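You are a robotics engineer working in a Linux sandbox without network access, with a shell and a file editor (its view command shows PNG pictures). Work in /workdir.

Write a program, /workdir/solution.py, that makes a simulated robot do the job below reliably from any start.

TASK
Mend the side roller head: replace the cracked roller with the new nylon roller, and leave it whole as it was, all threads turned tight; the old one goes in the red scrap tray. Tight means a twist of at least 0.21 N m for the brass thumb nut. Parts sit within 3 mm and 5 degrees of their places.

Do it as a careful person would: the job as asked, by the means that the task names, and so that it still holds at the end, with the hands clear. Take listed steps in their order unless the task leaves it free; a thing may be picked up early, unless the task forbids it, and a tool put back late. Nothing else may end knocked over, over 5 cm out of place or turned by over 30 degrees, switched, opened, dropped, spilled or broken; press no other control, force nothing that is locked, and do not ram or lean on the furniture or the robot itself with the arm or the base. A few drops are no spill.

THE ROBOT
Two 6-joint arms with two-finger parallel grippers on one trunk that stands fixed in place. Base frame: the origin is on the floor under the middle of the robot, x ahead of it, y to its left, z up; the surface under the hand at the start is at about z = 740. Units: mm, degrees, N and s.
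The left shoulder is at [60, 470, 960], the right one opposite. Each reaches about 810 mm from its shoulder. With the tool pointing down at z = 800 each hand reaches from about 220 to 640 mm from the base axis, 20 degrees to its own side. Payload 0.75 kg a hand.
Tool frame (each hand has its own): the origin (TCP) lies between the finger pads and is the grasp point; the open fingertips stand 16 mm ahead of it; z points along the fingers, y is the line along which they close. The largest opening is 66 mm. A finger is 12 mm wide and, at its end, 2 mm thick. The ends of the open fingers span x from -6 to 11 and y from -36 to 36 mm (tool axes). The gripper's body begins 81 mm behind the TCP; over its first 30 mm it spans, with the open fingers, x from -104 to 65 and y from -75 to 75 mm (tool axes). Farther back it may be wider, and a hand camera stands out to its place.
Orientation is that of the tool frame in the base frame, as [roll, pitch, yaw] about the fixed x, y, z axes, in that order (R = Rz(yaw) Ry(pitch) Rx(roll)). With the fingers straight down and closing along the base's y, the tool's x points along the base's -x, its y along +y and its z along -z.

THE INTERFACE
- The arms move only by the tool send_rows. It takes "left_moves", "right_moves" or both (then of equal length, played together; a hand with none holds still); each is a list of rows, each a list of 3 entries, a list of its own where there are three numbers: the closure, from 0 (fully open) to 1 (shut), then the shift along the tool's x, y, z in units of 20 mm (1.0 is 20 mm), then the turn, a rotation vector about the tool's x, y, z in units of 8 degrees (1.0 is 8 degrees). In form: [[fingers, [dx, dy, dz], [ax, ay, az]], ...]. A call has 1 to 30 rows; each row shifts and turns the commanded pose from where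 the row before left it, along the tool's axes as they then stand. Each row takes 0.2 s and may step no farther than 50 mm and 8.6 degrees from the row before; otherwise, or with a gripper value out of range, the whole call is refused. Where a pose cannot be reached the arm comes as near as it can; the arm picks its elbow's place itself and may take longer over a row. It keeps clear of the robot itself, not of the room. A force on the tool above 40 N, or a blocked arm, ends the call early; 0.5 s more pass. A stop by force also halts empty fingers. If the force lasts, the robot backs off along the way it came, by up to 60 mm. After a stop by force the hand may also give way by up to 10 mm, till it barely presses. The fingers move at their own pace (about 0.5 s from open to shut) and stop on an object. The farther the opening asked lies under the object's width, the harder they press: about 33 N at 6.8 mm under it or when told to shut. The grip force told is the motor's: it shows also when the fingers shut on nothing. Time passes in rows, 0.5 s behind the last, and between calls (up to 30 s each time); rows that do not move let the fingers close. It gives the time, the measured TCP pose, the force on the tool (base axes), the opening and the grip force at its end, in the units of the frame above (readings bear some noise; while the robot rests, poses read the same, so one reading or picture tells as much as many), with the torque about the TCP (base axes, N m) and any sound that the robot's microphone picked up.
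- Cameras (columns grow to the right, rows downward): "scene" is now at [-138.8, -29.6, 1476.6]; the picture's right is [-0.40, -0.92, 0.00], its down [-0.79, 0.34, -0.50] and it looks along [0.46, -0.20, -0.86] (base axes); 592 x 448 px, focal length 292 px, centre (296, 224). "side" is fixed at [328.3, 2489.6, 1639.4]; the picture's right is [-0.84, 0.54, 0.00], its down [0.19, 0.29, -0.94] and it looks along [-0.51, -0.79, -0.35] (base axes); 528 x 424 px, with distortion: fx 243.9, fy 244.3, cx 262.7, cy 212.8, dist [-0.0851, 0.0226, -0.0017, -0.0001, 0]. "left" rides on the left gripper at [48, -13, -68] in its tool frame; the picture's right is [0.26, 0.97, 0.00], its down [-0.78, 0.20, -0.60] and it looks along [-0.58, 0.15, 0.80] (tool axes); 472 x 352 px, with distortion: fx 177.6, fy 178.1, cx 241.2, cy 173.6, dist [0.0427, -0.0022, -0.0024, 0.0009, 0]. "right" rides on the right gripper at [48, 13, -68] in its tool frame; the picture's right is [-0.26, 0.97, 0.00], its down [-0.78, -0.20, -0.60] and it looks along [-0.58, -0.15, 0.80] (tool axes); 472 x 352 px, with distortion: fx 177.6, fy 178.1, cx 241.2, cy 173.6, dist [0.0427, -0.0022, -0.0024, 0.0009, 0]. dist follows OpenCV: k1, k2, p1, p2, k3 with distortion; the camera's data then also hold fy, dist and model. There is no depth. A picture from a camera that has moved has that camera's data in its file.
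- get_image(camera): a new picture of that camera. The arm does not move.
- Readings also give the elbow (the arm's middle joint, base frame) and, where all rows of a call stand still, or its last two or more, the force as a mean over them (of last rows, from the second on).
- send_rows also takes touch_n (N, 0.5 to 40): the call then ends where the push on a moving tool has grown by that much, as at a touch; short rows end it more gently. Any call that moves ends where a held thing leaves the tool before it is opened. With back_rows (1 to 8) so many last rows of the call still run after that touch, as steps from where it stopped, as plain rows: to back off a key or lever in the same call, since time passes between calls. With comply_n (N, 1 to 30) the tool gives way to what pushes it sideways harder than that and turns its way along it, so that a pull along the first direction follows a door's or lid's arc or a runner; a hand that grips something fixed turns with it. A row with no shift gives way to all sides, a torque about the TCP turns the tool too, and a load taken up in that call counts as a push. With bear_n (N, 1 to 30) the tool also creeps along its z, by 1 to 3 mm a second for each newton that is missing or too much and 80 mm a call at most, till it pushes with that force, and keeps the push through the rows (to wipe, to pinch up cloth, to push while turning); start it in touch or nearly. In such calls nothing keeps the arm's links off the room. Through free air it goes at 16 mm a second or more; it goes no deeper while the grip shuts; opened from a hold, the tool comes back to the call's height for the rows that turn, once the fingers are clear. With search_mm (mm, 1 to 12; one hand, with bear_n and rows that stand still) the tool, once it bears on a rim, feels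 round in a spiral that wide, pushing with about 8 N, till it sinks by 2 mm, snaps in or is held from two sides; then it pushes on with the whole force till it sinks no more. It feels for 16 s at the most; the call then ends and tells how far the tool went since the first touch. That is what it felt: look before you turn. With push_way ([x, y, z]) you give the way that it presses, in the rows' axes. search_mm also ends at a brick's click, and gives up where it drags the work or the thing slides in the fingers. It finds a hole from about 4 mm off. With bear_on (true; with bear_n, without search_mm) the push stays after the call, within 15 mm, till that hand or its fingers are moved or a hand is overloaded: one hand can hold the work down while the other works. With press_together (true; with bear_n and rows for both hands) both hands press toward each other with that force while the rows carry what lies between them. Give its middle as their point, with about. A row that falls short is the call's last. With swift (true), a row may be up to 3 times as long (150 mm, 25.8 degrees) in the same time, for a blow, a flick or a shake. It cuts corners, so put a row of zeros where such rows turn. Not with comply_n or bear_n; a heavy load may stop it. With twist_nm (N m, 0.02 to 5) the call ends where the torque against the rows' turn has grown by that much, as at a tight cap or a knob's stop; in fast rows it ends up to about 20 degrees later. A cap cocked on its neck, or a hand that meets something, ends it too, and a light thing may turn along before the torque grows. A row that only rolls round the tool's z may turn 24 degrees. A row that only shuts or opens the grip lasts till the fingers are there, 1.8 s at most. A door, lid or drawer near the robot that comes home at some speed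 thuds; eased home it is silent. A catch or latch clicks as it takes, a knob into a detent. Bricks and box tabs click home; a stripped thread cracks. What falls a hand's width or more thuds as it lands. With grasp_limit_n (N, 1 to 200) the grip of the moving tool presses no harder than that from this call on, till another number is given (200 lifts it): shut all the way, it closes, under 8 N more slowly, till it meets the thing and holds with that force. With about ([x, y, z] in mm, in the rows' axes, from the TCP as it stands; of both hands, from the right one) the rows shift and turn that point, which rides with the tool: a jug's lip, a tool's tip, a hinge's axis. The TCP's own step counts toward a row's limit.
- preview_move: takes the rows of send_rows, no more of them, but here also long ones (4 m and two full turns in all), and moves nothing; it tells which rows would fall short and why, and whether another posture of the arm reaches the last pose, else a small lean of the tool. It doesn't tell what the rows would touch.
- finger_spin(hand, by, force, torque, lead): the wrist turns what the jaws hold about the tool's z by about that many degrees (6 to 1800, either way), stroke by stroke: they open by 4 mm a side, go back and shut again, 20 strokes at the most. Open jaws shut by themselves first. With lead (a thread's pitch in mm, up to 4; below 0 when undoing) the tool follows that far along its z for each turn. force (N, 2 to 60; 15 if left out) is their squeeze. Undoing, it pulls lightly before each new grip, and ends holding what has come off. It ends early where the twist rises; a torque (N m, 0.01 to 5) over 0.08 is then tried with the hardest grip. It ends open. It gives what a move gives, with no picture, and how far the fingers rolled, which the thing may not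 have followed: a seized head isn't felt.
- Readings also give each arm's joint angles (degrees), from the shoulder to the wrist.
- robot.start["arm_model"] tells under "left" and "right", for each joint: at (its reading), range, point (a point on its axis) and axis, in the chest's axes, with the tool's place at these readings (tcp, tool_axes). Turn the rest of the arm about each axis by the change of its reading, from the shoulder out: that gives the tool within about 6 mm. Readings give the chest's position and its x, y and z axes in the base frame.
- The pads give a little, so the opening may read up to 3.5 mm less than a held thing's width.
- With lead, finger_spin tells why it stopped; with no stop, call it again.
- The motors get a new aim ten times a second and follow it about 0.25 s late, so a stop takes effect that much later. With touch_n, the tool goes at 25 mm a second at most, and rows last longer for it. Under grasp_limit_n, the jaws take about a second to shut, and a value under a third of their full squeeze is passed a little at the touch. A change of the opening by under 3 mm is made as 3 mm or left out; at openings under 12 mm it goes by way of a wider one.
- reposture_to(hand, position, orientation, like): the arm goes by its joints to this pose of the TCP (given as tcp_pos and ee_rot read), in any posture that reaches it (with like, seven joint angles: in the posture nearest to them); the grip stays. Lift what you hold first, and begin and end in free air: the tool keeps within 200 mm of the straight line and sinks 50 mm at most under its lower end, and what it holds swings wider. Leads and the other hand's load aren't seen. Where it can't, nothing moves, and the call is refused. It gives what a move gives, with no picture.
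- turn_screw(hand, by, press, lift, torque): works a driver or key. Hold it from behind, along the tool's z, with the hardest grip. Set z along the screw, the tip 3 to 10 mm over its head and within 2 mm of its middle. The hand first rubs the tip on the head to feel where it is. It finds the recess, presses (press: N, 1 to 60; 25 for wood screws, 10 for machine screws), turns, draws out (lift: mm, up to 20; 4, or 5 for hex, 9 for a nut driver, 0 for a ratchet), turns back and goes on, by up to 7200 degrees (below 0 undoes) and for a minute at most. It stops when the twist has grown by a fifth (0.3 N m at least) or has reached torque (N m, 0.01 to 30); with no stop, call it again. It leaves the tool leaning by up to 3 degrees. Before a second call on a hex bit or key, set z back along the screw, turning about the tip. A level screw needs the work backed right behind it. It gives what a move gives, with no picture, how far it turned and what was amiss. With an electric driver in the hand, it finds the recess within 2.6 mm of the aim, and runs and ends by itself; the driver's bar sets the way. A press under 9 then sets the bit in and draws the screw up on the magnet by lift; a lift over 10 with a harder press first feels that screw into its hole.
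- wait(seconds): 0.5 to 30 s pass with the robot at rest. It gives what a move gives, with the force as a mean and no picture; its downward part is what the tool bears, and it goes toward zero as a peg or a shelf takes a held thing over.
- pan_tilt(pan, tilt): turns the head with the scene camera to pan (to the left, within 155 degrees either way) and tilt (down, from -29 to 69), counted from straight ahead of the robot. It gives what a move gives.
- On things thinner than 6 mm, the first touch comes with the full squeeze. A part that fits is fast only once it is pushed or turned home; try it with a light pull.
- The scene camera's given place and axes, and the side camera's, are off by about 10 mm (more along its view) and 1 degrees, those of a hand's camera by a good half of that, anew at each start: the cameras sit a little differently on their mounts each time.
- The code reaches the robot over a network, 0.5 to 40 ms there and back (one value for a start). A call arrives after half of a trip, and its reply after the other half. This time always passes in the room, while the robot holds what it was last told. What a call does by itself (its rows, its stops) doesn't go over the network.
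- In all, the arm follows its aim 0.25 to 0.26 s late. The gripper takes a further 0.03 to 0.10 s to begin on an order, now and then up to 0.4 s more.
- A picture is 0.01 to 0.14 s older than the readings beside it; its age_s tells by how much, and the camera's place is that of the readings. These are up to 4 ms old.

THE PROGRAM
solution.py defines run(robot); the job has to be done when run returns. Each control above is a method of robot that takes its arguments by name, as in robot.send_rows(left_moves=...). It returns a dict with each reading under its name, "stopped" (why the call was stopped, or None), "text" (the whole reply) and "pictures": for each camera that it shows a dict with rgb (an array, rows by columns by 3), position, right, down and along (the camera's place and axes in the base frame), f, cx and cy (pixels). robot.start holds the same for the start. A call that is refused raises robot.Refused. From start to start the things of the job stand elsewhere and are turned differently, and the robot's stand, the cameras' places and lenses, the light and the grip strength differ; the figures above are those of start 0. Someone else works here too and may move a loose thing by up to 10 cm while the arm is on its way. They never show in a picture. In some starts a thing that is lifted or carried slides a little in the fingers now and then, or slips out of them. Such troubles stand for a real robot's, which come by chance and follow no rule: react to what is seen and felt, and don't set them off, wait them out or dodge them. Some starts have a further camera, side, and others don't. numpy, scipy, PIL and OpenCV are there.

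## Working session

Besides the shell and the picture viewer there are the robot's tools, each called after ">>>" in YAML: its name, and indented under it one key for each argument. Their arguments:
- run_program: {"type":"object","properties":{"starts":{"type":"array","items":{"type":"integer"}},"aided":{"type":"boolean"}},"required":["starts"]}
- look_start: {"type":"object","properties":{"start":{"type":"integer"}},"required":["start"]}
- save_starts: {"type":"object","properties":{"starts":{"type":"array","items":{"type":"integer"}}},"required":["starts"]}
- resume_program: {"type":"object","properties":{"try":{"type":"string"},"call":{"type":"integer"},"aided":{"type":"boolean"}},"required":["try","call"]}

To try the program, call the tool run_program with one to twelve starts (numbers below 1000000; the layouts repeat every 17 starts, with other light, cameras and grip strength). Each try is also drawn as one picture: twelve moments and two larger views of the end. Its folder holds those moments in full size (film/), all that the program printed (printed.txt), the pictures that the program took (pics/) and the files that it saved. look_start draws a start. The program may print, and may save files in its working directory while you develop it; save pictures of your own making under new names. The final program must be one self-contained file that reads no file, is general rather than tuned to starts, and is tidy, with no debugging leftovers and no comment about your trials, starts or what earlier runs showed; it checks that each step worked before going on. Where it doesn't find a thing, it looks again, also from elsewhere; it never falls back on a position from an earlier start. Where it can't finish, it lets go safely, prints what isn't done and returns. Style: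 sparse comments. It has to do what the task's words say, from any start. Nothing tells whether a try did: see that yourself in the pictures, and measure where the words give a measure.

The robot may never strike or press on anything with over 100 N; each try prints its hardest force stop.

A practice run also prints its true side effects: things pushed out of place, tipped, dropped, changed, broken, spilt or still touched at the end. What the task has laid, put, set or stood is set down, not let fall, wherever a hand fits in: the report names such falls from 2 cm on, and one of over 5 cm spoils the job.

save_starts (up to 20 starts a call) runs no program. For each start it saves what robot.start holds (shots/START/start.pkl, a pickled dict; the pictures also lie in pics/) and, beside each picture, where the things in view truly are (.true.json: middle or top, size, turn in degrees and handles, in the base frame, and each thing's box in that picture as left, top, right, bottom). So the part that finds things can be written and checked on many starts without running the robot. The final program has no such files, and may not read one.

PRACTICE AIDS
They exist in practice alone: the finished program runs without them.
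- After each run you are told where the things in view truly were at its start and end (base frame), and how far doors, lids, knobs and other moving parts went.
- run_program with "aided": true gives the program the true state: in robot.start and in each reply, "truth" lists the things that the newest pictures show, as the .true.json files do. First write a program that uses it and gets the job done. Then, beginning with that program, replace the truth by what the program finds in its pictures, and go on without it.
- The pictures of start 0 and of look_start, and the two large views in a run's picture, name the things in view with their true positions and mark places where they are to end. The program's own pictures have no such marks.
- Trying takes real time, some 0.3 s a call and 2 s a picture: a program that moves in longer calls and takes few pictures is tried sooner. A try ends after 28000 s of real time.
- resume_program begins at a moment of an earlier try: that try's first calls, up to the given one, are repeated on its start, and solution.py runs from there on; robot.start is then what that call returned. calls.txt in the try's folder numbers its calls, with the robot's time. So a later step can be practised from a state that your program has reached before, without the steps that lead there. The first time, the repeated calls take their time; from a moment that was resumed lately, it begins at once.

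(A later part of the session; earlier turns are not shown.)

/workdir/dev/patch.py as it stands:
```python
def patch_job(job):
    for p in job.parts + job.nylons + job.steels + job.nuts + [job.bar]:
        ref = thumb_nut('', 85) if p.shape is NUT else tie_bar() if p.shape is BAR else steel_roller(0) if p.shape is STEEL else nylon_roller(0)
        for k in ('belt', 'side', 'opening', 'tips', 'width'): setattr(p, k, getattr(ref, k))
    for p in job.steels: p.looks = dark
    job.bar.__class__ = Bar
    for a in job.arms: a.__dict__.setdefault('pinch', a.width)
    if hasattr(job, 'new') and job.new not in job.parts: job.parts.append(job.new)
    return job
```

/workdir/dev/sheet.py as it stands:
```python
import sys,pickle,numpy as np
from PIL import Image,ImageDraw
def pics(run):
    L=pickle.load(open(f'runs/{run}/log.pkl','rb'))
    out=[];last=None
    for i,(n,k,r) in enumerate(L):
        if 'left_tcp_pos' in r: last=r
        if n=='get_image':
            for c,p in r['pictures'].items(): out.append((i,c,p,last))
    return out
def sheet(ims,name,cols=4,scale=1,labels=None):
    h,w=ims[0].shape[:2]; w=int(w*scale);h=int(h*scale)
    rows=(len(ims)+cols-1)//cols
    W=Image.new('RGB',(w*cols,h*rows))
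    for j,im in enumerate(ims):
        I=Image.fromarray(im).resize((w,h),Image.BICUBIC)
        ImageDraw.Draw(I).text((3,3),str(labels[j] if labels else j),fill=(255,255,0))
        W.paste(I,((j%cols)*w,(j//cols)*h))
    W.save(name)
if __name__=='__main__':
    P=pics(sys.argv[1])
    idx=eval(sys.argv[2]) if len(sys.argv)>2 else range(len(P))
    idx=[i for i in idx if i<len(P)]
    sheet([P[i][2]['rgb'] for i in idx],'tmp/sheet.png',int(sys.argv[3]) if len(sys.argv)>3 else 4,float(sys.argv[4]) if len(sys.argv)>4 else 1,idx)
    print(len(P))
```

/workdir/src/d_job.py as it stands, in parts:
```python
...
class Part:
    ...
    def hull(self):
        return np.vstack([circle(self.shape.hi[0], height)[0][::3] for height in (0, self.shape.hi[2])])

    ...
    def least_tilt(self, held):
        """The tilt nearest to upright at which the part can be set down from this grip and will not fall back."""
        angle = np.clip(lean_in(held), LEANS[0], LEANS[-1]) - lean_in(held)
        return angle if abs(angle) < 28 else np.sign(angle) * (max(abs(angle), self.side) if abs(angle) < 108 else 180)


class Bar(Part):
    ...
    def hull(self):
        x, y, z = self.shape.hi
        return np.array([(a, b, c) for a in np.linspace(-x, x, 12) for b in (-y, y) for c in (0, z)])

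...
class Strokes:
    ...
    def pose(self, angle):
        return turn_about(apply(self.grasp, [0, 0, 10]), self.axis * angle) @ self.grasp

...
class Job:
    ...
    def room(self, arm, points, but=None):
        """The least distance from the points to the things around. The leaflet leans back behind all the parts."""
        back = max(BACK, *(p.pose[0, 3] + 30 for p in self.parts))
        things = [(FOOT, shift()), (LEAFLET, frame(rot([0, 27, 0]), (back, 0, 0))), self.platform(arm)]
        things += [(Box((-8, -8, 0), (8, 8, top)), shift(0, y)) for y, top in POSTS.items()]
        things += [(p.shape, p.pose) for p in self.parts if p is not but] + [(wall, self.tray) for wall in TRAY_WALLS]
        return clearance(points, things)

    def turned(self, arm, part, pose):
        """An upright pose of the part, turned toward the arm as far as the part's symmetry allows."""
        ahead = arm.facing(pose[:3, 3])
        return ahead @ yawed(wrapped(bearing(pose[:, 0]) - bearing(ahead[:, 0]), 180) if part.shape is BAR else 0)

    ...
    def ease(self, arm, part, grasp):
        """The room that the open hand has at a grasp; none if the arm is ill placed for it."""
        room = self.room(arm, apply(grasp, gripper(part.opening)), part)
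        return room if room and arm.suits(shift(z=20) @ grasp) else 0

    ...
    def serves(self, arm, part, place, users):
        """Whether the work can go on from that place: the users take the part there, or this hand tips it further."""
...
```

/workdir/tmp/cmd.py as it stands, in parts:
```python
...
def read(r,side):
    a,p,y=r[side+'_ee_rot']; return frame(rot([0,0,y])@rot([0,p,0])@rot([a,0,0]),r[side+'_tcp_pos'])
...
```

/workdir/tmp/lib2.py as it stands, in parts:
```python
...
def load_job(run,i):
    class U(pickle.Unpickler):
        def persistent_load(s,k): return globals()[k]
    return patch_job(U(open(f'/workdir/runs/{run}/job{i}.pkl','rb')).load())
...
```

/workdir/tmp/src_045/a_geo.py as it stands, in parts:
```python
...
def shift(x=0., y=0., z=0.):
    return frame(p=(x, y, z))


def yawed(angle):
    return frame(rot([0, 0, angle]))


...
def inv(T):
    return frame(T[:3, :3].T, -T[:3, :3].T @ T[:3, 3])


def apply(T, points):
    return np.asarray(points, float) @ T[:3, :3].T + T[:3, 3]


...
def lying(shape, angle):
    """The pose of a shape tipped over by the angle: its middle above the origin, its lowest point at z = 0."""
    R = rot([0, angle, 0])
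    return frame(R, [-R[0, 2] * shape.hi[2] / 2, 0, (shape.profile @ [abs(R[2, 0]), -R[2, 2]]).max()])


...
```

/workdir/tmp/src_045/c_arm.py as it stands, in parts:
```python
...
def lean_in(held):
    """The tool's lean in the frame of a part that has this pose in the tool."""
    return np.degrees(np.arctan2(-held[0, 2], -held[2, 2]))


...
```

View /workdir/tmp/sheet.png

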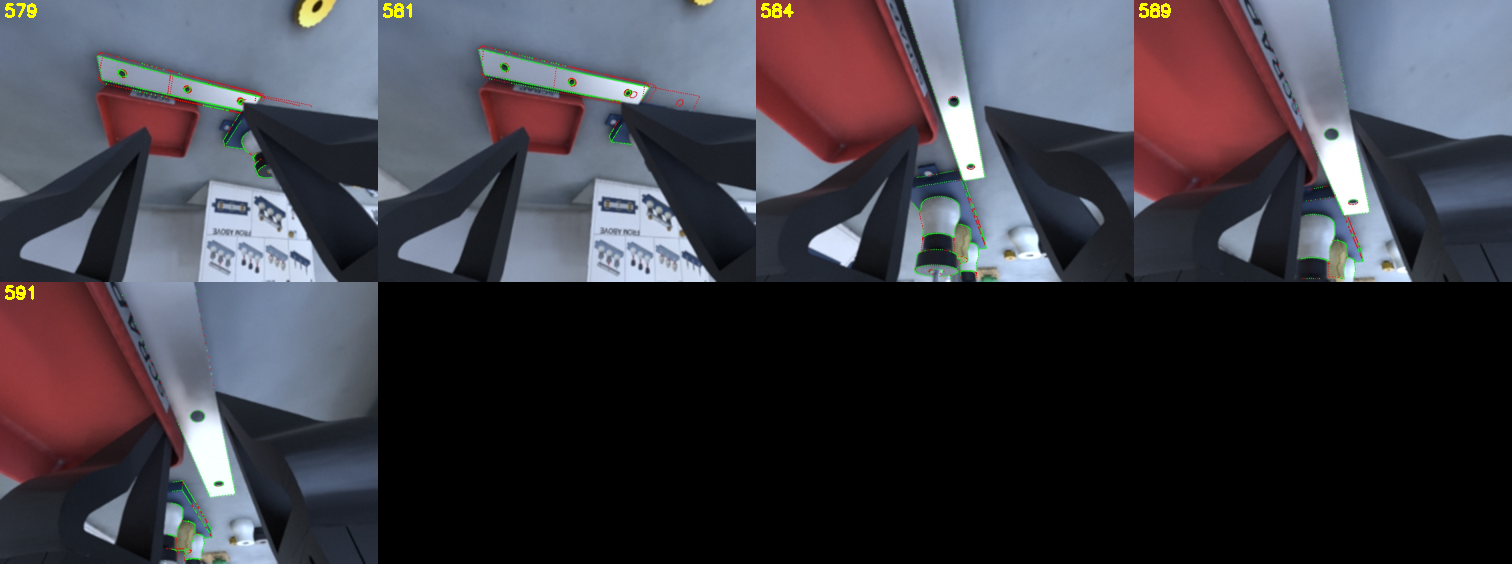

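```bash
cd /workdir && ls runs/051_start56/job*_* runs/051_start51/job20* | tr '\n' ' '; cat > tmp/nr.py <<'E'
exec(open('/workdir/tmp/lib2.py').read())
for run,i in (('051_start56','28_573'),('051_start51','20_179')):
    job=load_job(run,i); arm=job.right; part=arm.load
    print(run,lean_in(arm.held),part.least_tilt(arm.held),[(p.name,p.pose[:2,3].round()) for p in job.parts if not p.on_head])
    attitude=lying(part.shape,part.least_tilt(arm.held)); n=np.zeros(5,int); t=time.time()
    for x in range(-215,-79,15):
        for y in range(-360,301,20):
            for yaw in range(-100,101,25):
                place=job.turned(arm,part,shift(x,y)@yawed(90))@yawed(yaw)@attitude; n[0]+=1
                if job.room(arm,apply(place,part.hull()),part)>22:
                    n[1]+=1
                    if job.ease(arm,part,place@inv(arm.held))>8:
                        n[2]+=1
                        if job.serves(arm,part,place,[arm]): n[3]+=1
    print(n,time.time()-t)
    n=0
    for x in range(-215,-79,15):
        for y in range(-360,301,20):
            for yaw in (-180,-155,-130,130,155):
                place=job.turned(arm,part,shift(x,y)@yawed(90))@yawed(yaw)@attitude
                if job.room(arm,apply(place,part.hull()),part)>22 and job.ease(arm,part,place@inv(arm.held))>8: n+=1
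    print('other yaws',n)
E
python tmp/nr.py
```

```text
runs/051_start51/job20.pkl runs/051_start51/job20_157.pkl runs/051_start51/job20_179.pkl runs/051_start56/job20_150.pkl runs/051_start56/job21_211.pkl runs/051_start56/job22_228.pkl runs/051_start56/job23_302.pkl runs/051_start56/job24_372.pkl runs/051_start56/job25_389.pkl runs/051_start56/job26_461.pkl runs/051_start56/job27_534.pkl runs/051_start56/job28_555.pkl runs/051_start56/job28_573.pkl 051_start56 -131.86940950047588 92.86940950047588 [('steel roller', array([-133.,  -78.])), ('tie bar', array([-112., -302.])), ('right thumb nut', array([-156.,  -62.])), ('left thumb nut', array([-111., -121.])), ('new nylon roller', array([-131.,  118.]))]
[3060 1423  233    0    0] 3.9411659240722656
other yaws 55
051_start51 -134.2196522324936 95.21965223249359 [('steel roller', array([-102.,  -23.])), ('tie bar', array([-111., -300.])), ('right thumb nut', array([-124., -120.])), ('left thumb nut', array([-108.,  199.])), ('new nylon roller', array([-108.,   77.]))]
[3060 1456  160    0    0] 3.434671640396118
other yaws 35
```

```bash
cd /workdir && ls && wc -l src/*.py && cat src/a_geo.py src/b_see.py
```

```text
dev
mk.sh
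mks.sh
pics
runs
shots
solution.py
src
start0
tmp
  227 src/a_geo.py
  258 src/b_see.py
  271 src/c_arm.py
  939 src/d_job.py
 1695 total
"""Replace the cracked roller of the side roller head.

Units are mm and degrees. Places are kept in the head's frame: its origin lies on the bench under
the middle post, y runs along the row of posts, z points up. The arms read their own pose only
roughly, so each one keeps a model of its errors and corrects it from its hand camera.
"""
from functools import cached_property
from itertools import combinations, product

import cv2
import numpy as np
from scipy.ndimage import map_coordinates

UP = np.array([0., 0., 1.])
BENCH_Z = 740.


class Failed(Exception):
    """A step has not worked."""


# ---------------------------------------------------------------- geometry

def rot(v):
    return cv2.Rodrigues(np.radians(np.array(v, float)))[0]


def rotvec(R):
    s = np.array([R[2, 1] - R[1, 2], R[0, 2] - R[2, 0], R[1, 0] - R[0, 1]]) / 2
    angle = np.arctan2(np.linalg.norm(s), (np.trace(R) - 1) / 2)
    return np.degrees(angle * unit(s) if angle < 3.1 else cv2.Rodrigues(R)[0].ravel())


def frame(R=np.eye(3), p=(0, 0, 0)):
    T = np.eye(4)
    T[:3, :3], T[:3, 3] = R, p
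    return T


def shift(x=0., y=0., z=0.):
    return frame(p=(x, y, z))


def yawed(angle):
    return frame(rot([0, 0, angle]))


def bearing(v):
    return np.degrees(np.arctan2(v[1], v[0]))


def wrapped(angle, period=360):
    return (angle + period / 2) % period - period / 2


def apart(A, B):
    return np.hypot(*(A - B)[:2, 3])


def upright(T):
    return shift(*T[:3, 3]) @ yawed(bearing(T[:, 0]))


def inv(T):
    return frame(T[:3, :3].T, -T[:3, :3].T @ T[:3, 3])


def apply(T, points):
    return np.asarray(points, float) @ T[:3, :3].T + T[:3, 3]


def unit(v):
    return v / np.maximum(np.linalg.norm(v, axis=-1, keepdims=True), 1e-12)


def twist(x):
    return frame(rot(x[3:]), x[:3])


def untwist(T):
    return np.r_[T[:3, 3], rotvec(T[:3, :3])]


def turn_about(point, v):
    R = rot(v)
    return frame(R, point - R @ point)


def gap(A, B):
    """Shift and turn from pose A to pose B, in the axes that both are given in."""
    return np.r_[B[:3, 3] - A[:3, 3], rotvec(B[:3, :3] @ A[:3, :3].T)]


def nudge(T, d):
    return frame(rot(d[3:]) @ T[:3, :3], T[:3, 3] + d[:3])


def from_axes(axes, p):
    U, _, V = np.linalg.svd(np.array(axes, float).T)
    return frame(U @ V, p)


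def tilt(T):
    return np.degrees(np.arccos(np.clip(T[2, 2], -1, 1)))


def spread(*sigmas):
    return np.diag(np.square(np.array(sigmas, float)))


# ---------------------------------------------------------------- shapes

def circle(r, z):
    a = np.linspace(0, 2 * np.pi, int(np.clip(np.pi * r, 20, 72)), endpoint=False)
    return np.c_[r * np.cos(a), r * np.sin(a), z + 0 * a], np.c_[-np.sin(a), np.cos(a), 0 * a]


class Box:
    def __init__(self, lo, hi, holes=()):
        self.lo, self.hi, self.holes = np.array(lo, float), np.array(hi, float), holes
        self.profile = np.array([(hi[0], lo[2]), (hi[0], hi[2])], float)

    def outline(self, eye):
        """Points and tangents of the edges that face the eye."""
        points, tangents = [], []
        for x, r in self.holes:
            p, t = circle(r, self.hi[2] * (eye[2] > 0))
            points.append(p + [x, 0, 0])
            tangents.append(t)
        for a in range(3):
            b, c = (a + 1) % 3, (a + 2) % 3
            n = max(1, int((self.hi[a] - self.lo[a]) / 3))
            for pb, sb in ((self.lo[b], -1), (self.hi[b], 1)):
                for pc, sc in ((self.lo[c], -1), (self.hi[c], 1)):
                    if (eye[b] - pb) * sb > 0 or (eye[c] - pc) * sc > 0:
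                        p = np.empty((n, 3))
                        p[:, a] = self.lo[a] + (np.arange(n) + .5) / n * (self.hi[a] - self.lo[a])
                        p[:, b], p[:, c] = pb, pc
                        points.append(p)
                        tangents.append(np.tile(np.eye(3)[a], (n, 1)))
        return np.vstack(points), np.vstack(tangents)

    def hit(self, eye, rays, shrink):
        """Distance at which each ray enters the shape."""
        rays = np.where(abs(rays) < 1e-9, 1e-9, rays)
        a, b = (self.lo + shrink - eye) / rays, (self.hi - shrink - eye) / rays
        near, far = np.minimum(a, b).max(1), np.maximum(a, b).min(1)
        return np.where((near < far) & (near > 0), near, np.inf)

    def distance(self, points):
        return np.linalg.norm(points - np.clip(points, self.lo, self.hi), axis=1)


class Lathe:
    """A turned shape: its profile of (r, z) from the foot up, and the circles that show as edges."""

    def __init__(self, profile, circles):
        self.profile, self.circles = np.array(profile, float), circles
        r, height = self.profile.max(0)
        self.lo, self.hi = np.array([-r, -r, 0]), np.array([r, r, height])
        self.bands = [(a, b) for a, b in zip(self.profile, self.profile[1:]) if b[1] > a[1]]

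    def outline(self, eye):
        parts = [circle(r, z) for r, z in self.circles]
        for (a, b), (c, d) in zip([(np.zeros(2), self.profile[0])] + self.bands, self.bands):
            if np.allclose(b, c) and tuple(b) not in self.circles:
                p, t = circle(*b)
                out = unit(p * [1, 1, 0])
                faces = [((out * e[1] - UP * e[0]) * (eye - p)).sum(1) > 0 for e in (b - a, d - c)]
                parts.append((p[faces[0] != faces[1]], t[faces[0] != faces[1]]))
        far, way = np.hypot(eye[0], eye[1]), np.arctan2(eye[1], eye[0])
        for a, b in self.bands:
            e = unit(b - a)
            cos = (e[1] * a[0] - e[0] * (a[1] - eye[2])) / (e[1] * far + 1e-9)
            if abs(cos) < 1:
                n = max(1, int(np.linalg.norm(b - a) / 2))
                r, z = (a + (np.arange(n)[:, None] + .5) / n * (b - a)).T
                for angle in (way + np.arccos(cos), way - np.arccos(cos)):
                    out = np.array([np.cos(angle), np.sin(angle), 0])
                    parts.append((r[:, None] * out + z[:, None] * UP, np.tile(e[0] * out + e[1] * UP, (n, 1))))
        return np.vstack([p for p, _ in parts]), np.vstack([t for _, t in parts])

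    def hit(self, eye, rays, shrink):
        best = np.full(len(rays), np.inf)
        dz = np.where(abs(rays[:, 2]) < 1e-6, 1e-6, rays[:, 2])
        for a, b in self.bands:
            k = (b[0] - a[0]) / (b[1] - a[1])
            r = a[0] - shrink + k * (eye[2] - a[1])
            ends = [(z - eye[2]) / dz for z in (a[1] + shrink * (k == 0), b[1] - shrink * (k == 0))]
            t0, t1 = np.minimum(*ends), np.maximum(*ends)
            A = rays[:, 0] ** 2 + rays[:, 1] ** 2 - (k * dz) ** 2 + 1e-12
            B = rays[:, :2] @ eye[:2] - r * k * dz
            C = eye[:2] @ eye[:2] - r * r
            root = (-B - np.sqrt(np.maximum(B * B - A * C, 0))) / A
            through_wall = np.where((B * B > A * C) & (root >= t0) & (root <= t1), root, np.inf)
            t = np.where(A * t0 * t0 + 2 * B * t0 + C < 0, t0, through_wall)
            best = np.minimum(best, np.where(t > 0, t, np.inf))
        return best

    def distance(self, points):
        out = np.hypot(points[:, 0], points[:, 1]) - self.hi[0]
        return np.hypot(np.maximum(out, 0), points[:, 2] - np.clip(points[:, 2], 0, self.hi[2]))


def lying(shape, angle):
    """The pose of a shape tipped over by the angle: its middle above the origin, its lowest point at z = 0."""
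    R = rot([0, angle, 0])
    return frame(R, [-R[0, 2] * shape.hi[2] / 2, 0, (shape.profile @ [abs(R[2, 0]), -R[2, 2]]).max()])


def middle(shape, pose):
    return apply(pose, (shape.lo + shape.hi) / 2)


def clearance(points, bodies):
    return min(shape.distance(apply(inv(pose), points)).min() for shape, pose in bodies)


POSTS = {-85: 119, 0: 105, 85: 119}
BASE = Box((-42, -130, 0), (42, 130, 16))
BAR = Box((-110, -14, 0), (110, 14, 12), [(x, 4.6) for x in POSTS])
NUT = Lathe([(7, 0), (7, 5), (14.6, 5), (14.6, 16)], [(4.3, 0), (14.6, 5), (14.6, 16), (4.3, 16)])
STEEL = Lathe([(19.2, 0), (19.2, 16), (22.9, 16), (22.9, 28)], [(8, 0), (19.2, 0), (22.9, 16), (22.9, 28), (8, 28)])
NYLON = Lathe([(28, 0), (28, 12), (26.9, 15), (24.4, 20), (21.8, 25), (20.6, 30), (20, 35), (19.6, 40)],
              [(8, 0), (28, 0), (19.6, 40), (8, 40)])
AXLES = [(Lathe([(14, 16), (14, 24), (7.5, 24), (7.5, 91.5), (6, 93), (4, 93), (4, top - 1.6), (2.8, top - .4)],
                [(14, 24), (2.8, top - .4)]), shift(0, y)) for y, top in POSTS.items()]


# ---------------------------------------------------------------- pictures

def finger_edges(width):
    """The straight edges of both fingers in the tool frame: [finger, edge, end, xyz]."""
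    inner, outer = np.array([-1.65, -.07, 16]), np.array([8.05, 1.99, 16])
    a, b = np.array([-.372, .103, -1]), np.array([.197, .433, -1])
    edges = np.array([(inner + 45 * a, inner + 1.5 * a), ((-.2, -.06, 16), (6.6, 0, 16)),
                      (outer + 1.5 * b, outer + 22 * b)]) + [0, width / 2, 0]
    return np.array([edges * [1, -1, 1], edges])


class View:
    def __init__(self, picture, width):
        self.rgb, self.width = picture['rgb'], width
        self.read = from_axes([picture[k] for k in ('right', 'down', 'along')], picture['position'])
        self.focal = np.array([picture['f'], picture.get('fy', picture['f'])])
        self.centre = np.array([picture['cx'], picture['cy']])
        self.lens = np.array(picture.get('dist', np.zeros(5)), float)
        self.image = cv2.GaussianBlur(self.rgb.astype(np.float32), (0, 0), .7)
        soft = cv2.GaussianBlur(self.image, (0, 0), 1.2)
        self.gx, self.gy = cv2.Sobel(soft, -1, 1, 0) / 8, cv2.Sobel(soft, -1, 0, 1) / 8
        self.size = np.array(self.rgb.shape[1::-1])
        self.hidden = np.zeros(self.rgb.shape[:2], bool)

    def distort(self, x):
        k1, k2, p1, p2, k3 = self.lens
        a, b = x[..., 0], x[..., 1]
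        r2 = np.minimum(a * a + b * b, 6)
        g = 1 + r2 * (k1 + r2 * (k2 + r2 * k3))
        return np.stack([a * g + 2 * p1 * a * b + p2 * (r2 + 2 * a * a),
                         b * g + 2 * p2 * a * b + p1 * (r2 + 2 * b * b)], -1)

    def pixels(self, points):
        return self.distort(points[..., :2] / np.maximum(points[..., 2:], 1e-3)) * self.focal + self.centre

    def rays(self, uv):
        x = goal = (np.asarray(uv, float) - self.centre) / self.focal
        for _ in range(8):
            x = x + goal - self.distort(x)
        return unit(np.concatenate([x, np.ones_like(x[..., :1])], -1))

    def colours(self, uv):
        return np.stack([map_coordinates(self.image[..., c], [uv[..., 1], uv[..., 0]], order=1, mode='nearest')
                         for c in range(3)], -1)

    def index(self, uv):
        u = np.clip(np.round(uv), 0, self.size - 1).astype(int)
        return u[..., 1], u[..., 0]

    def inside(self, uv):
        return ((uv > 3) & (uv < self.size - 4)).all(-1)

    def shows(self, uv):
        return self.inside(uv) & ~self.hidden[self.index(uv)]

    def hide_fingers(self, mount):
        mask = np.zeros(self.hidden.shape, np.uint8)
        t = np.linspace(0, 1, 20)[:, None]
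        for side, ((a1, a0), _, (b0, b1)) in zip((-1, 1), finger_edges(self.width)):
            rim = np.vstack([b0 + (2.6 - 2.675 * t) * (b1 - b0), a0 + (1.735 * t - .035) * (a1 - a0)])
            uv = self.pixels(apply(inv(mount), rim))
            far = [uv[-1] + 3 * (uv[-1] - uv[-6]), [uv[0, 0] + side * 900, 1500], uv[0] + 8 * (uv[0] - uv[6])]
            cv2.fillPoly(mask, [np.clip(np.vstack([uv, far]), -5000, 5000).round().astype(np.int32)], 1)
        self.hidden = cv2.dilate(mask, np.ones((7, 7), np.uint8)) > 0

    def edges_near(self, uv, normals, reach):
        """Offset along each normal to the likeliest edge, and that edge's strength."""
        s = np.arange(-reach - 1.5, reach + 1.51, .5)
        line = self.colours(uv[:, None] + s[:, None] * normals[:, None])
        d, s = np.linalg.norm(line[:, 2:] - line[:, :-2], axis=2), s[2:-2]
        peaks = (d[:, 1:-1] >= d[:, :-2]) & (d[:, 1:-1] > d[:, 2:])
        score = np.where(peaks, np.sqrt(d[:, 1:-1]) * np.exp(-.5 * (s / reach) ** 2), 0)
        i, j = np.arange(len(uv)), score.argmax(1)
        a, b, c = d[i, j], d[i, j + 1], d[i, j + 2]
        fine = .25 * np.clip((a - c) / np.minimum(a - 2 * b + c, -1e-6), -1, 1)
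        return s[j] + fine, np.where(peaks.any(1), b, 0)

    def best_slide(self, uv, normals, reach):
        """The shift of an outline, in pixels, that lays it best on the picture's edges, and how well."""
        steps = np.arange(-reach, reach + 1, 2)
        slides = np.stack(np.meshgrid(steps, steps), -1).reshape(-1, 2)
        keep = slice(None, None, 1 + len(uv) // 150)
        at, nx, ny = self.index(uv[keep] + slides[:, None]), normals[keep, :1], normals[keep, 1:]
        gx, gy = self.gx[at], self.gy[at]
        across, along = np.linalg.norm(gx * nx + gy * ny, axis=2), np.linalg.norm(gx * ny - gy * nx, axis=2)
        score = (np.clip(across - along, 0, 5) * ~self.hidden[at]).mean(1)
        return slides[score.argmax()], score.max()

    def on_plane(self, T, uv, z):
        """Where the pixels' rays meet the height z of a frame whose pose in the camera is T."""
        eye, rays = inv(T)[:3, 3], self.rays(uv) @ T[:3, :3]
        return eye + rays * (z - eye[2]) / np.minimum(rays[..., 2:], -1e-3)

    def blobs(self, test, least):
        """The pixels of each patch whose colour passes the test, largest first."""
        mask = test(*self.image.transpose(2, 0, 1) + 5) & ~self.hidden
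        n, labels, stats, _ = cv2.connectedComponentsWithStats(mask.astype(np.uint8))
        large = sorted((i for i in range(1, n) if stats[i, 4] >= least), key=lambda i: -stats[i, 4])
        return [np.argwhere(labels == i)[:, ::-1] for i in large]

    @cached_property
    def specks(self):
        """The middles of the small spots that are darker than a whole ring around them."""
        light, found = self.image.mean(2) + 10, False
        for r in (3, 5, 8, 13):
            ring = cv2.circle(np.zeros((2 * r + 1, 2 * r + 1), np.uint8), (r, r), r, 1)
            found = found | (cv2.blur(light, (r // 4 * 2 + 1,) * 2) < .88 * cv2.erode(light, ring))
        return cv2.connectedComponentsWithStats((found & ~self.hidden).astype(np.uint8))[3][1:]

    def holes_seen(self, T, covers):
        """For each hole of the bar, at pose T, that is in plain view: whether it shows as a speck."""
        points = apply(T, [(x, 0, BAR.hi[2] * (inv(T)[2, 3] > 0)) for x in POSTS])
        plain = (points[:, 2] > 20) & (abs(unit(points) @ T[:3, 2]) > .3) & self.shows(self.pixels(points))
        points = points[plain & ~covered(points, covers)]
        near = np.linalg.norm(self.pixels(points)[:, None] - self.specks, axis=2).min(1, initial=99)
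        return near < 1.5 + 3 * self.focal[0] / points[:, 2]


def silhouette(T, bodies):
    """Points and tangents, in the camera, of the edges that bodies (shape, pose) in frame T show."""
    placed = [(shape, T @ pose) for shape, pose in bodies]
    lines = [(shape.outline(inv(pose)[:3, 3]), pose) for shape, pose in placed]
    edges = np.vstack([np.c_[apply(pose, p), t @ pose[:3, :3].T] for (p, t), pose in lines])
    return edges[~covered(edges[:, :3], placed)]


def outline(view, T, bodies, covers=()):
    """The bodies' edge points that the picture shows, with their pixels and normals.

    Covers (shape, pose in the camera) only hide."""
    edges = silhouette(T, bodies)
    points = edges[:, :3]
    keep = (points[:, 2] > .45 * np.linalg.norm(points, axis=1)) & view.shows(view.pixels(points))
    points, tangents = np.hsplit(edges[keep & ~covered(points, covers)], 2)
    uv = view.pixels(points)
    t = unit(view.pixels(points + .05 * tangents) - uv)
    return apply(inv(T), points), uv, np.c_[-t[:, 1], t[:, 0]]


def covered(points, placed):
    far, hidden = np.linalg.norm(points, axis=1), np.zeros(len(points), bool)
    for shape, pose in placed:
        hidden |= shape.hit(inv(pose)[:3, 3], unit(points) @ pose[:3, :3], .3) < far - .3
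    return hidden


def slopes(view, T, points, normals):
    """How far each edge point moves along its normal for a unit twist of its frame."""
    uv = view.pixels(apply(T, points))
    return np.stack([((view.pixels(apply(T @ twist(d), points)) - uv) * normals).sum(1) * 100
                     for d in np.eye(6) / 100], 1)


class Fit:
    """A pose fitted to a picture's edges, from a guess T whose own twist has covariance cov."""

    def __init__(self, view, T, cov, bodies, covers=(), slide=0, reaches=(6, 4, 3, 2, 2)):
        self.x, self.T, self.cov, self.quality, self.count = np.zeros(6), T, cov, 0., 0
        self.uv = self.agrees = None
        prior = np.linalg.inv(cov)
        for reach in ((0,) if slide else ()) + reaches:
            points, uv, normals = outline(view, self.T, bodies, covers)
            if len(uv) < 25:
                self.quality = 0.
                return
            if reach:
                offset, strength = view.edges_near(uv, normals, reach)
            else:
                offset, strength = normals @ view.best_slide(uv, normals, slide)[0], np.full(len(uv), 15.)
            J, step, scale = slopes(view, self.T, points, normals), np.zeros(6), reach or 6
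            for n in range(8):
                miss = (offset - J @ step) / (scale / (4 if n > 1 else 2)) if reach else 0
                weight = np.clip(strength / 15, 0, 1) / (1 + miss ** 2) ** 2 / (scale / 2) ** 2
                info = J.T @ (J * weight[:, None]) + prior
                step = np.linalg.solve(info, J.T @ (weight * offset) - prior @ self.x)
            self.T = self.T @ twist(step)
            self.x = untwist(inv(T) @ self.T)
        self.cov, self.count = np.linalg.inv(info), len(uv)
        self.uv, self.agrees = uv, (abs(offset - J @ step) < .8) & (strength > 5)
        self.quality, self.evidence = self.agrees.mean(), (self.agrees * np.minimum(strength, 60) - 5).sum()
        self.surprise = np.sqrt(self.x @ prior @ self.x)


def find_mount(views, given):
    """The camera's true pose in the tool frame, from the dark fingers at several openings."""
    t = np.linspace(0, 1, 25)[:, None, None, None]

    def edge_points(view, mount):
        edges = finger_edges(view.width)
        points = edges[:, :, 0] + t * (edges[:, :, 1] - edges[:, :, 0])
        uv = view.pixels(apply(inv(mount), points))
        d = unit(uv[-1] - uv[0]) * [[[1]], [[-1]]]
        normals = np.broadcast_to(np.stack([-d[..., 1], d[..., 0]], -1), uv.shape)
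        keep = view.inside(uv)
        keep[np.arange(25) % 4 > 0, :, 1] = False
        return points[keep], uv[keep], normals[keep]

    grid = np.mgrid[-12:12.1:1.2, -12:12.1:1.2, -18:22:2.5].reshape(3, -1).T
    score = 0
    for view in views:
        points, _, normals = edge_points(view, given)
        uv = view.pixels(apply(inv(given), points) - grid[:, None])
        light = np.log(view.image.mean(2) + 15)
        score += np.clip(light[view.index(uv + 3 * normals)] - light[view.index(uv - 3 * normals)], 0, .5).mean(1)
    mount = given @ frame(p=grid[score.argmax()])
    for reach in (6, 4, 3, 2, 2):
        J, offset, strength = [], [], []
        for view in views:
            points, uv, normals = edge_points(view, mount)
            o, s = view.edges_near(uv, normals, reach)
            at = uv + o[:, None] * normals
            outward = view.colours(at + 1.5 * normals).sum(1) > view.colours(at - 1.5 * normals).sum(1)
            J.append(slopes(view, inv(mount), points, normals))
            offset.append(o)
            strength.append(s * outward)
        J, offset, strength, step = np.vstack(J), np.concatenate(offset), np.concatenate(strength), np.zeros(6)
        for _ in range(10):
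            weight = np.clip(strength / 25, 0, 1) / (1 + ((offset - J @ step) / (reach / 4)) ** 2) ** 2
            step = np.linalg.solve(J.T @ (J * weight[:, None]) + .05 * np.eye(6), J.T @ (weight * offset))
        mount = inv(twist(step)) @ mount
    return twist([0, .15, 0, 0, -.25, .12]) @ mount, np.mean((abs(offset - J @ step) < .5) & (strength > 5))


def tints(view, uv):
    """The colours inside an outline, against the picture's cast and the brightness around the outline."""
    hull = cv2.convexHull(uv.astype(np.float32))[:, 0]
    centre = (hull.max(0) + hull.min(0)) / 2
    cast = np.median(view.image[~view.hidden], 0) + 5
    around = np.median(view.colours(hull + 7 * unit(hull - centre))) + 5
    inside = np.vstack([centre + share * (hull - centre) for share in (.55, .7, .85)])
    return (view.colours(inside) + 5) / (cast / cast.mean() * around)


def distinct(shape, scored):
    """The best of the scored poses, one for each place."""
    best = []
    for _, pose in sorted(scored, key=lambda entry: -entry[0]):
        if all(np.linalg.norm(middle(shape, pose - other)) > 15 for other in best):
            best.append(pose)
    return best


def sweep(view, T, shape, nodes, covers):
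    """The likeliest poses of a shape: its outline is slid over the picture around each of the nodes."""
    found = []
    for node in nodes:
        point = middle(shape, node)
        seen = apply(T, point)
        if seen[2] < .5 * np.linalg.norm(seen) or not view.shows(view.pixels(seen)):
            continue
        bodies = [(shape, shift())]
        _, uv, normals = outline(view, T @ node, bodies, covers)
        if len(uv) > .4 * len(silhouette(T @ node, bodies)):
            slide, score = view.best_slide(uv, normals, int(30 * view.focal[0] / seen[2]) + 1)
            found.append((score, shift(*view.on_plane(T, view.pixels(seen) + slide, point[2]) - point) @ node))
    return distinct(shape, found)[:16]
```

```bash
cd /workdir && cat src/c_arm.py
```

```text
# ---------------------------------------------------------------- arms

JOINTS = [0, 1, 3, 4, 5, 6]
FRICTION = np.array([.08, .5, .2, .1, .1, .1])
OFFSETS = (1.2, 1.5, 2.5, 3, 3, 2)
WOBBLE = (.7, .7, .7, .2, .2, .15)
SPAN = 594.
PLAY = spread(*np.ones(6), *np.zeros(12))
STILL = np.zeros(6)


def pointing(lean):
    """The tool's turn in an upright frame: down, with its back leaning toward that frame's x."""
    return frame(rot([0, lean, 0]) @ rot([180, 0, 0]))


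def lean_in(held):
    """The tool's lean in the frame of a part that has this pose in the tool."""
    return np.degrees(np.arctan2(-held[0, 2], -held[2, 2]))


class Arm:
    """One arm. Poses that go in and out are those of the true tool, in the head's frame."""

    def __init__(self, robot, side):
        self.robot, self.side = robot, side
        start, model = robot.start, robot.start['arm_model'][side]
        self.chest = from_axes(start['chest axes'], start['chest position'])
        self.axes = unit(np.array(model['axis'])[JOINTS])
        self.points, self.zero, self.limits = (np.array(model[k])[JOINTS] for k in ('point', 'at', 'range'))
        self.tool = from_axes(model['tool_axes'], model['tcp'])
        self.closure, self.lag = 0., np.zeros(6)
        self.load = self.held = self.pinch = None
        self.head, self.errors = shift(z=BENCH_Z), np.zeros(12)
        self.cov = spread(*OFFSETS, *WOBBLE, 1e-3, 1e-3, 3, .3, .3, 1e-3)
        self.note(start)
        self.seen_at = self.q
        self.given = self.mount = inv(self.kinematics(self.q)[0]) @ View(start['pictures'][side], 0).read

    def note(self, reply):
        self.reply, side = reply, self.side
        r, p, y = reply[side + '_ee_rot']
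        read = frame(rot([0, 0, y]) @ rot([0, p, 0]) @ rot([r, 0, 0]), reply[side + '_tcp_pos'])
        self.q = self.solve(read, np.array(reply[side + '_joint angles'])[JOINTS])
        self.width = reply[side + '_width']

    def kinematics(self, q):
        T, axes, points = self.chest, [], []
        for axis, point, angle in zip(self.axes, self.points, q - self.zero):
            axes.append(T[:3, :3] @ axis)
            points.append(apply(T, point))
            T = T @ turn_about(point, axis * angle)
        T, axes = T @ self.tool, np.array(axes)
        return T, np.vstack([np.radians(np.cross(axes, T[:3, 3] - points)).T, axes.T])

    def solve(self, goal, q):
        for _ in range(30):
            T, J = self.kinematics(q)
            d = gap(T, goal)
            if abs(d).max() < .005:
                break
            step = np.linalg.solve(J.T @ J + 1e-4 * np.eye(6), J.T @ d)
            q = q + step / max(1, abs(step).max() / 15)
        return q

    def pose(self, q=None, errors=None):
        errors = self.errors if errors is None else errors
        return inv(self.head) @ nudge(self.kinematics((self.q if q is None else q) + errors[:6])[0], errors[6:])

    def joints(self, pose, near):
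        q = self.solve(nudge(self.head @ pose, -self.errors[6:]), near + self.errors[:6]) - self.errors[:6]
        inside = (q > self.limits[:, 0]).all() and (q < self.limits[:, 1]).all()
        if not inside or abs(gap(self.pose(q), pose)).max() > .5:
            raise Failed(f'the {self.side} arm does not reach {pose[:3, 3].round()}')
        return q

    def shoulder(self):
        return apply(inv(self.head) @ self.chest, self.points[1])

    def stretch(self, pose):
        wrist = apply(inv(self.tool), self.points[4])
        return np.linalg.norm(apply(pose, wrist) - self.shoulder())

    def suits(self, pose):
        """Whether the arm takes the pose with its elbow and wrist well bent."""
        if not 265 < self.stretch(pose) <= SPAN:
            return False
        try:
            q = self.joints(pose, self.zero * [1, 1, 1, 0, 1, 0])
        except Failed:
            return False
        return abs(q[3]) < 95 and 25 < q[4] < 118 and abs(q[5]) < 160

    def within_reach(self, pose):
        """The pose, shifted toward the shoulder or away from it as far as the arm's length demands."""
        step = 3 * unit((self.shoulder() - pose[:3, 3])[:2])
        for _ in range(150):
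            stretch = self.stretch(pose)
            if 255 < stretch < SPAN - 5:
                break
            pose = shift(*step * np.sign(stretch - 400)) @ pose
        return pose

    def facing(self, point):
        """An upright frame at the point whose x axis points to the shoulder."""
        return shift(*point) @ yawed(bearing(self.shoulder() - point))

    def vantage(self, point, distance, lean=20):
        return self.within_reach(self.facing(point) @ pointing(lean) @ shift(z=-distance))

    def lean_for(self, part, pose, height):
        """The least lean with which the arm holds the part at that height over the pose."""
        above = shift(z=height - pose[2, 3]) @ pose
        return next((lean for lean in range(46) if self.stretch(above @ part.grasp(lean)) <= SPAN), 90)

    # ---- seeing

    def look(self):
        view = View(self.robot.get_image(camera=self.side)['pictures'][self.side], self.width)
        view.q = self.q = self.solve(view.read @ inv(self.given), self.q)
        view.hide_fingers(self.mount)
        return view

    def camera(self, view, errors=None):
        return self.pose(view.q, errors) @ self.mount

    def expect(self, view):
        """Let the local part of the error model fade; give the head's pose in the camera and its slopes."""
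        keep = np.exp(-np.linalg.norm((view.q - self.seen_at) / (12, 12, 20, 30, 30, 80)))
        fade = np.r_[np.ones(6), np.full(6, keep), np.ones(6)]
        self.errors, self.cov, self.seen_at = self.errors * fade[:12], self.cov * np.outer(fade, fade), view.q
        self.cov[6:12, 6:12] += spread(*WOBBLE) * (1 - keep ** 2 * .9)
        camera = self.camera(view)
        A = [untwist(camera @ inv(self.camera(view, self.errors + d))) * 100 for d in np.eye(12) / 100]
        return inv(camera), np.c_[np.array(A).T, np.eye(6)]

    def learn(self, x, cov, A):
        """Take in that the head shows twisted by x from where it was expected, with covariance cov."""
        S = A @ self.cov @ A.T
        gain = self.cov @ A.T @ np.linalg.inv(S)
        step = gain @ x
        self.errors, self.head = self.errors + step[:12], self.head @ twist(step[12:])
        self.cov = self.cov - gain @ (S - cov) @ gain.T

    def anchor(self, view, T):
        """Take the head to stand where this picture has it, at pose T in the camera."""
        found = upright(self.camera(view) @ T)
        self.head = self.head @ shift(z=-found[2, 3]) @ found
        self.cov[12:, 12:] += spread(40, 40, 0, 0, 0, 10)
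        expected, A = self.expect(view)
        self.learn(untwist(inv(expected) @ T), spread(2, 2, 3, .7, .7, .5), A)

    # ---- moving

    def rows(self, rows, **options):
        """Send rows of (shift, turn) in the tool's axes. True if the move was stopped early."""
        moves = [[self.closure, (np.array(d[:3]) / 20).tolist(), (np.array(d[3:]) / 8).tolist()] for d in rows]
        for i in range(0, len(moves), 30):
            self.note(self.robot.send_rows(**{self.side + '_moves': moves[i:i + 30]}, **options))
            stopped = ''.join(str(why or '') for key, why in self.reply.items() if key.startswith('stopped'))
            if stopped:
                self.lag = np.zeros(6)
            if 'left the tool' in stopped or self.load and self.width < self.pinch - 7:
                raise Failed(f'a part has slipped in the {self.side} hand')
            if stopped:
                return True
        return False

    def steps(self, aims):
        """The rows that lead from the first set of joint angles through the others."""
        poses, rows = [self.kinematics(q)[0] for q in aims], []
        for before, after in zip(poses, poses[1:]):
            d = untwist(inv(before) @ after)
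            n = int(max(np.linalg.norm(d[:3]) / 49, np.linalg.norm(d[3:]) / 8.5)) + 1
            rows += [np.r_[d[:3] @ rot(d[3:] * i / n), d[3:]] / n for i in range(n)]
        return rows

    def follow(self, poses, lead=5, origin=None, first=(), **options):
        """Run through the poses, one a row, leading each joint by its friction. True if stopped early.

        With an origin the rows count from there and take no notice of the readings."""
        q, lag = self.q if origin is None else self.joints(origin, self.q), self.lag
        aims = [q + lag]
        for pose in poses:
            before, q = q, self.joints(pose, q)
            lag = np.clip(lag + (q - before) * lead, -FRICTION, FRICTION)
            aims.append(q + lag)
        if self.rows(list(first) + self.steps(aims), **options):
            return True
        behind = aims[-1] - self.q
        behind[1] += (behind[2] - lag[2]) / 2
        stuck = (abs(aims[-1] - aims[0]) < 3 * FRICTION) & (origin is None)
        self.lag = np.where(stuck, np.clip(behind, -FRICTION, FRICTION), lag)
        return False

    def split(self, pose):
        """Position, lean and roll of a pose. The roll counts from where the wrist is in the middle of its range."""
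        lean = unit(np.cross(pose[:3, 2], UP)) * tilt(pose @ pointing(0))
        ahead = bearing(self.shoulder() - pose[:3, 3]) % 360
        return np.r_[pose[:3, 3], lean[:2], ahead + wrapped(bearing(rot(-lean) @ pose[:3, 0]) - ahead)]

    def between(self, start, goal, step):
        """Poses in even steps from the start to the goal, both included."""
        a, b = self.split(start), self.split(goal)
        n = int(max(np.linalg.norm((b - a)[:3]) / step, np.linalg.norm((b - a)[3:]) / 7)) + 1
        return [frame(rot([*c[3:5], 0]), c[:3]) @ yawed(c[5]) @ pointing(0) for c in np.linspace(a, b, n + 1)]

    def go(self, *goals, step=25., **options):
        """Move through the goals; the hand leans a little for one that lies just too far. True if stopped early."""
        poses = [self.pose()]
        for goal in goals:
            while SPAN + 8 < self.stretch(goal) < SPAN + 35:
                goal = turn_about(apply(goal, [0, 0, 10]), self.facing(goal[:3, 3])[:3, 1] / 2) @ goal
            poses += self.between(poses[-1], goal, step)[1:]
        return self.follow(poses[1:], **options)

    def tip(self):
        return self.held if self.load else shift(z=16)

    def fine_rates(self, q):
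        """Elbow and wrist rates for a unit shift of the tip along x, y and z and a unit turn about the vertical."""
        here = self.pose(q) @ self.tip()
        J = np.array([gap(here, self.pose(q + d) @ self.tip()) * 100 for d in np.eye(6)[2:] / 100]).T
        return np.vstack([np.zeros((2, 4)), np.linalg.inv(J[[0, 1, 2, 5]])])

    def above(self, goal, height):
        """The pose from which a glide ends at the goal with the tool as it should stand."""
        q = self.joints(goal, self.q)
        for _ in range(4):
            q = q + self.fine_rates(q)[:, 2] * height / 4
        return self.pose(q)

    def miss(self, goal):
        return gap(self.pose() @ self.tip(), goal @ self.tip())[[0, 1, 2, 5]]

    def trim(self, way):
        """Shift the tip a little along x, y and z and turn it about the vertical. True if stopped early.

        Waist and shoulder stick the most, so they keep still: the elbow lowers the hand, the wrist aims it."""
        step = self.fine_rates(self.q) @ way
        return self.rows(self.steps([self.q + self.lag + step * share for share in (0, .4, 1)]))

    def glide(self, goal, short=0.):
        """Come down to the goal, or to so much above it. False if something is in the way."""
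        for _ in range(16):
            x, y, z, yaw = self.miss(goal)
            if (-z < short + 1.2 or self.trim([.7 * x, .7 * y, np.clip(z + short, -5, -2), .7 * yaw])
                    or self.reply[self.side + '_ft_force'][2] > 14):
                break
        return -self.miss(goal)[2] < short + 3

    def grip(self, width):
        self.closure = float(np.clip(1 - width / 66, 0, 1))
        self.rows([STILL] * 2)
        return self.width

    def take_on(self, part, held):
        """Count the part as the load. The jaws have centred it and set it square."""
        self.load, self.held = part, shift(held[0, 3], 0, held[2, 3]) @ inv(pointing(lean_in(held)))
        self.pinch, part.on_head = self.width, False

    def pinches(self):
        return self.width > 66 * (1 - self.closure) + 4

    def holds(self, part):
        return part.width - 6 < self.width < 2 * part.shape.hi[1] + 5

    def twist_felt(self):
        return -self.kinematics(self.q)[0][:3, 2] @ self.reply[self.side + '_moment']
```

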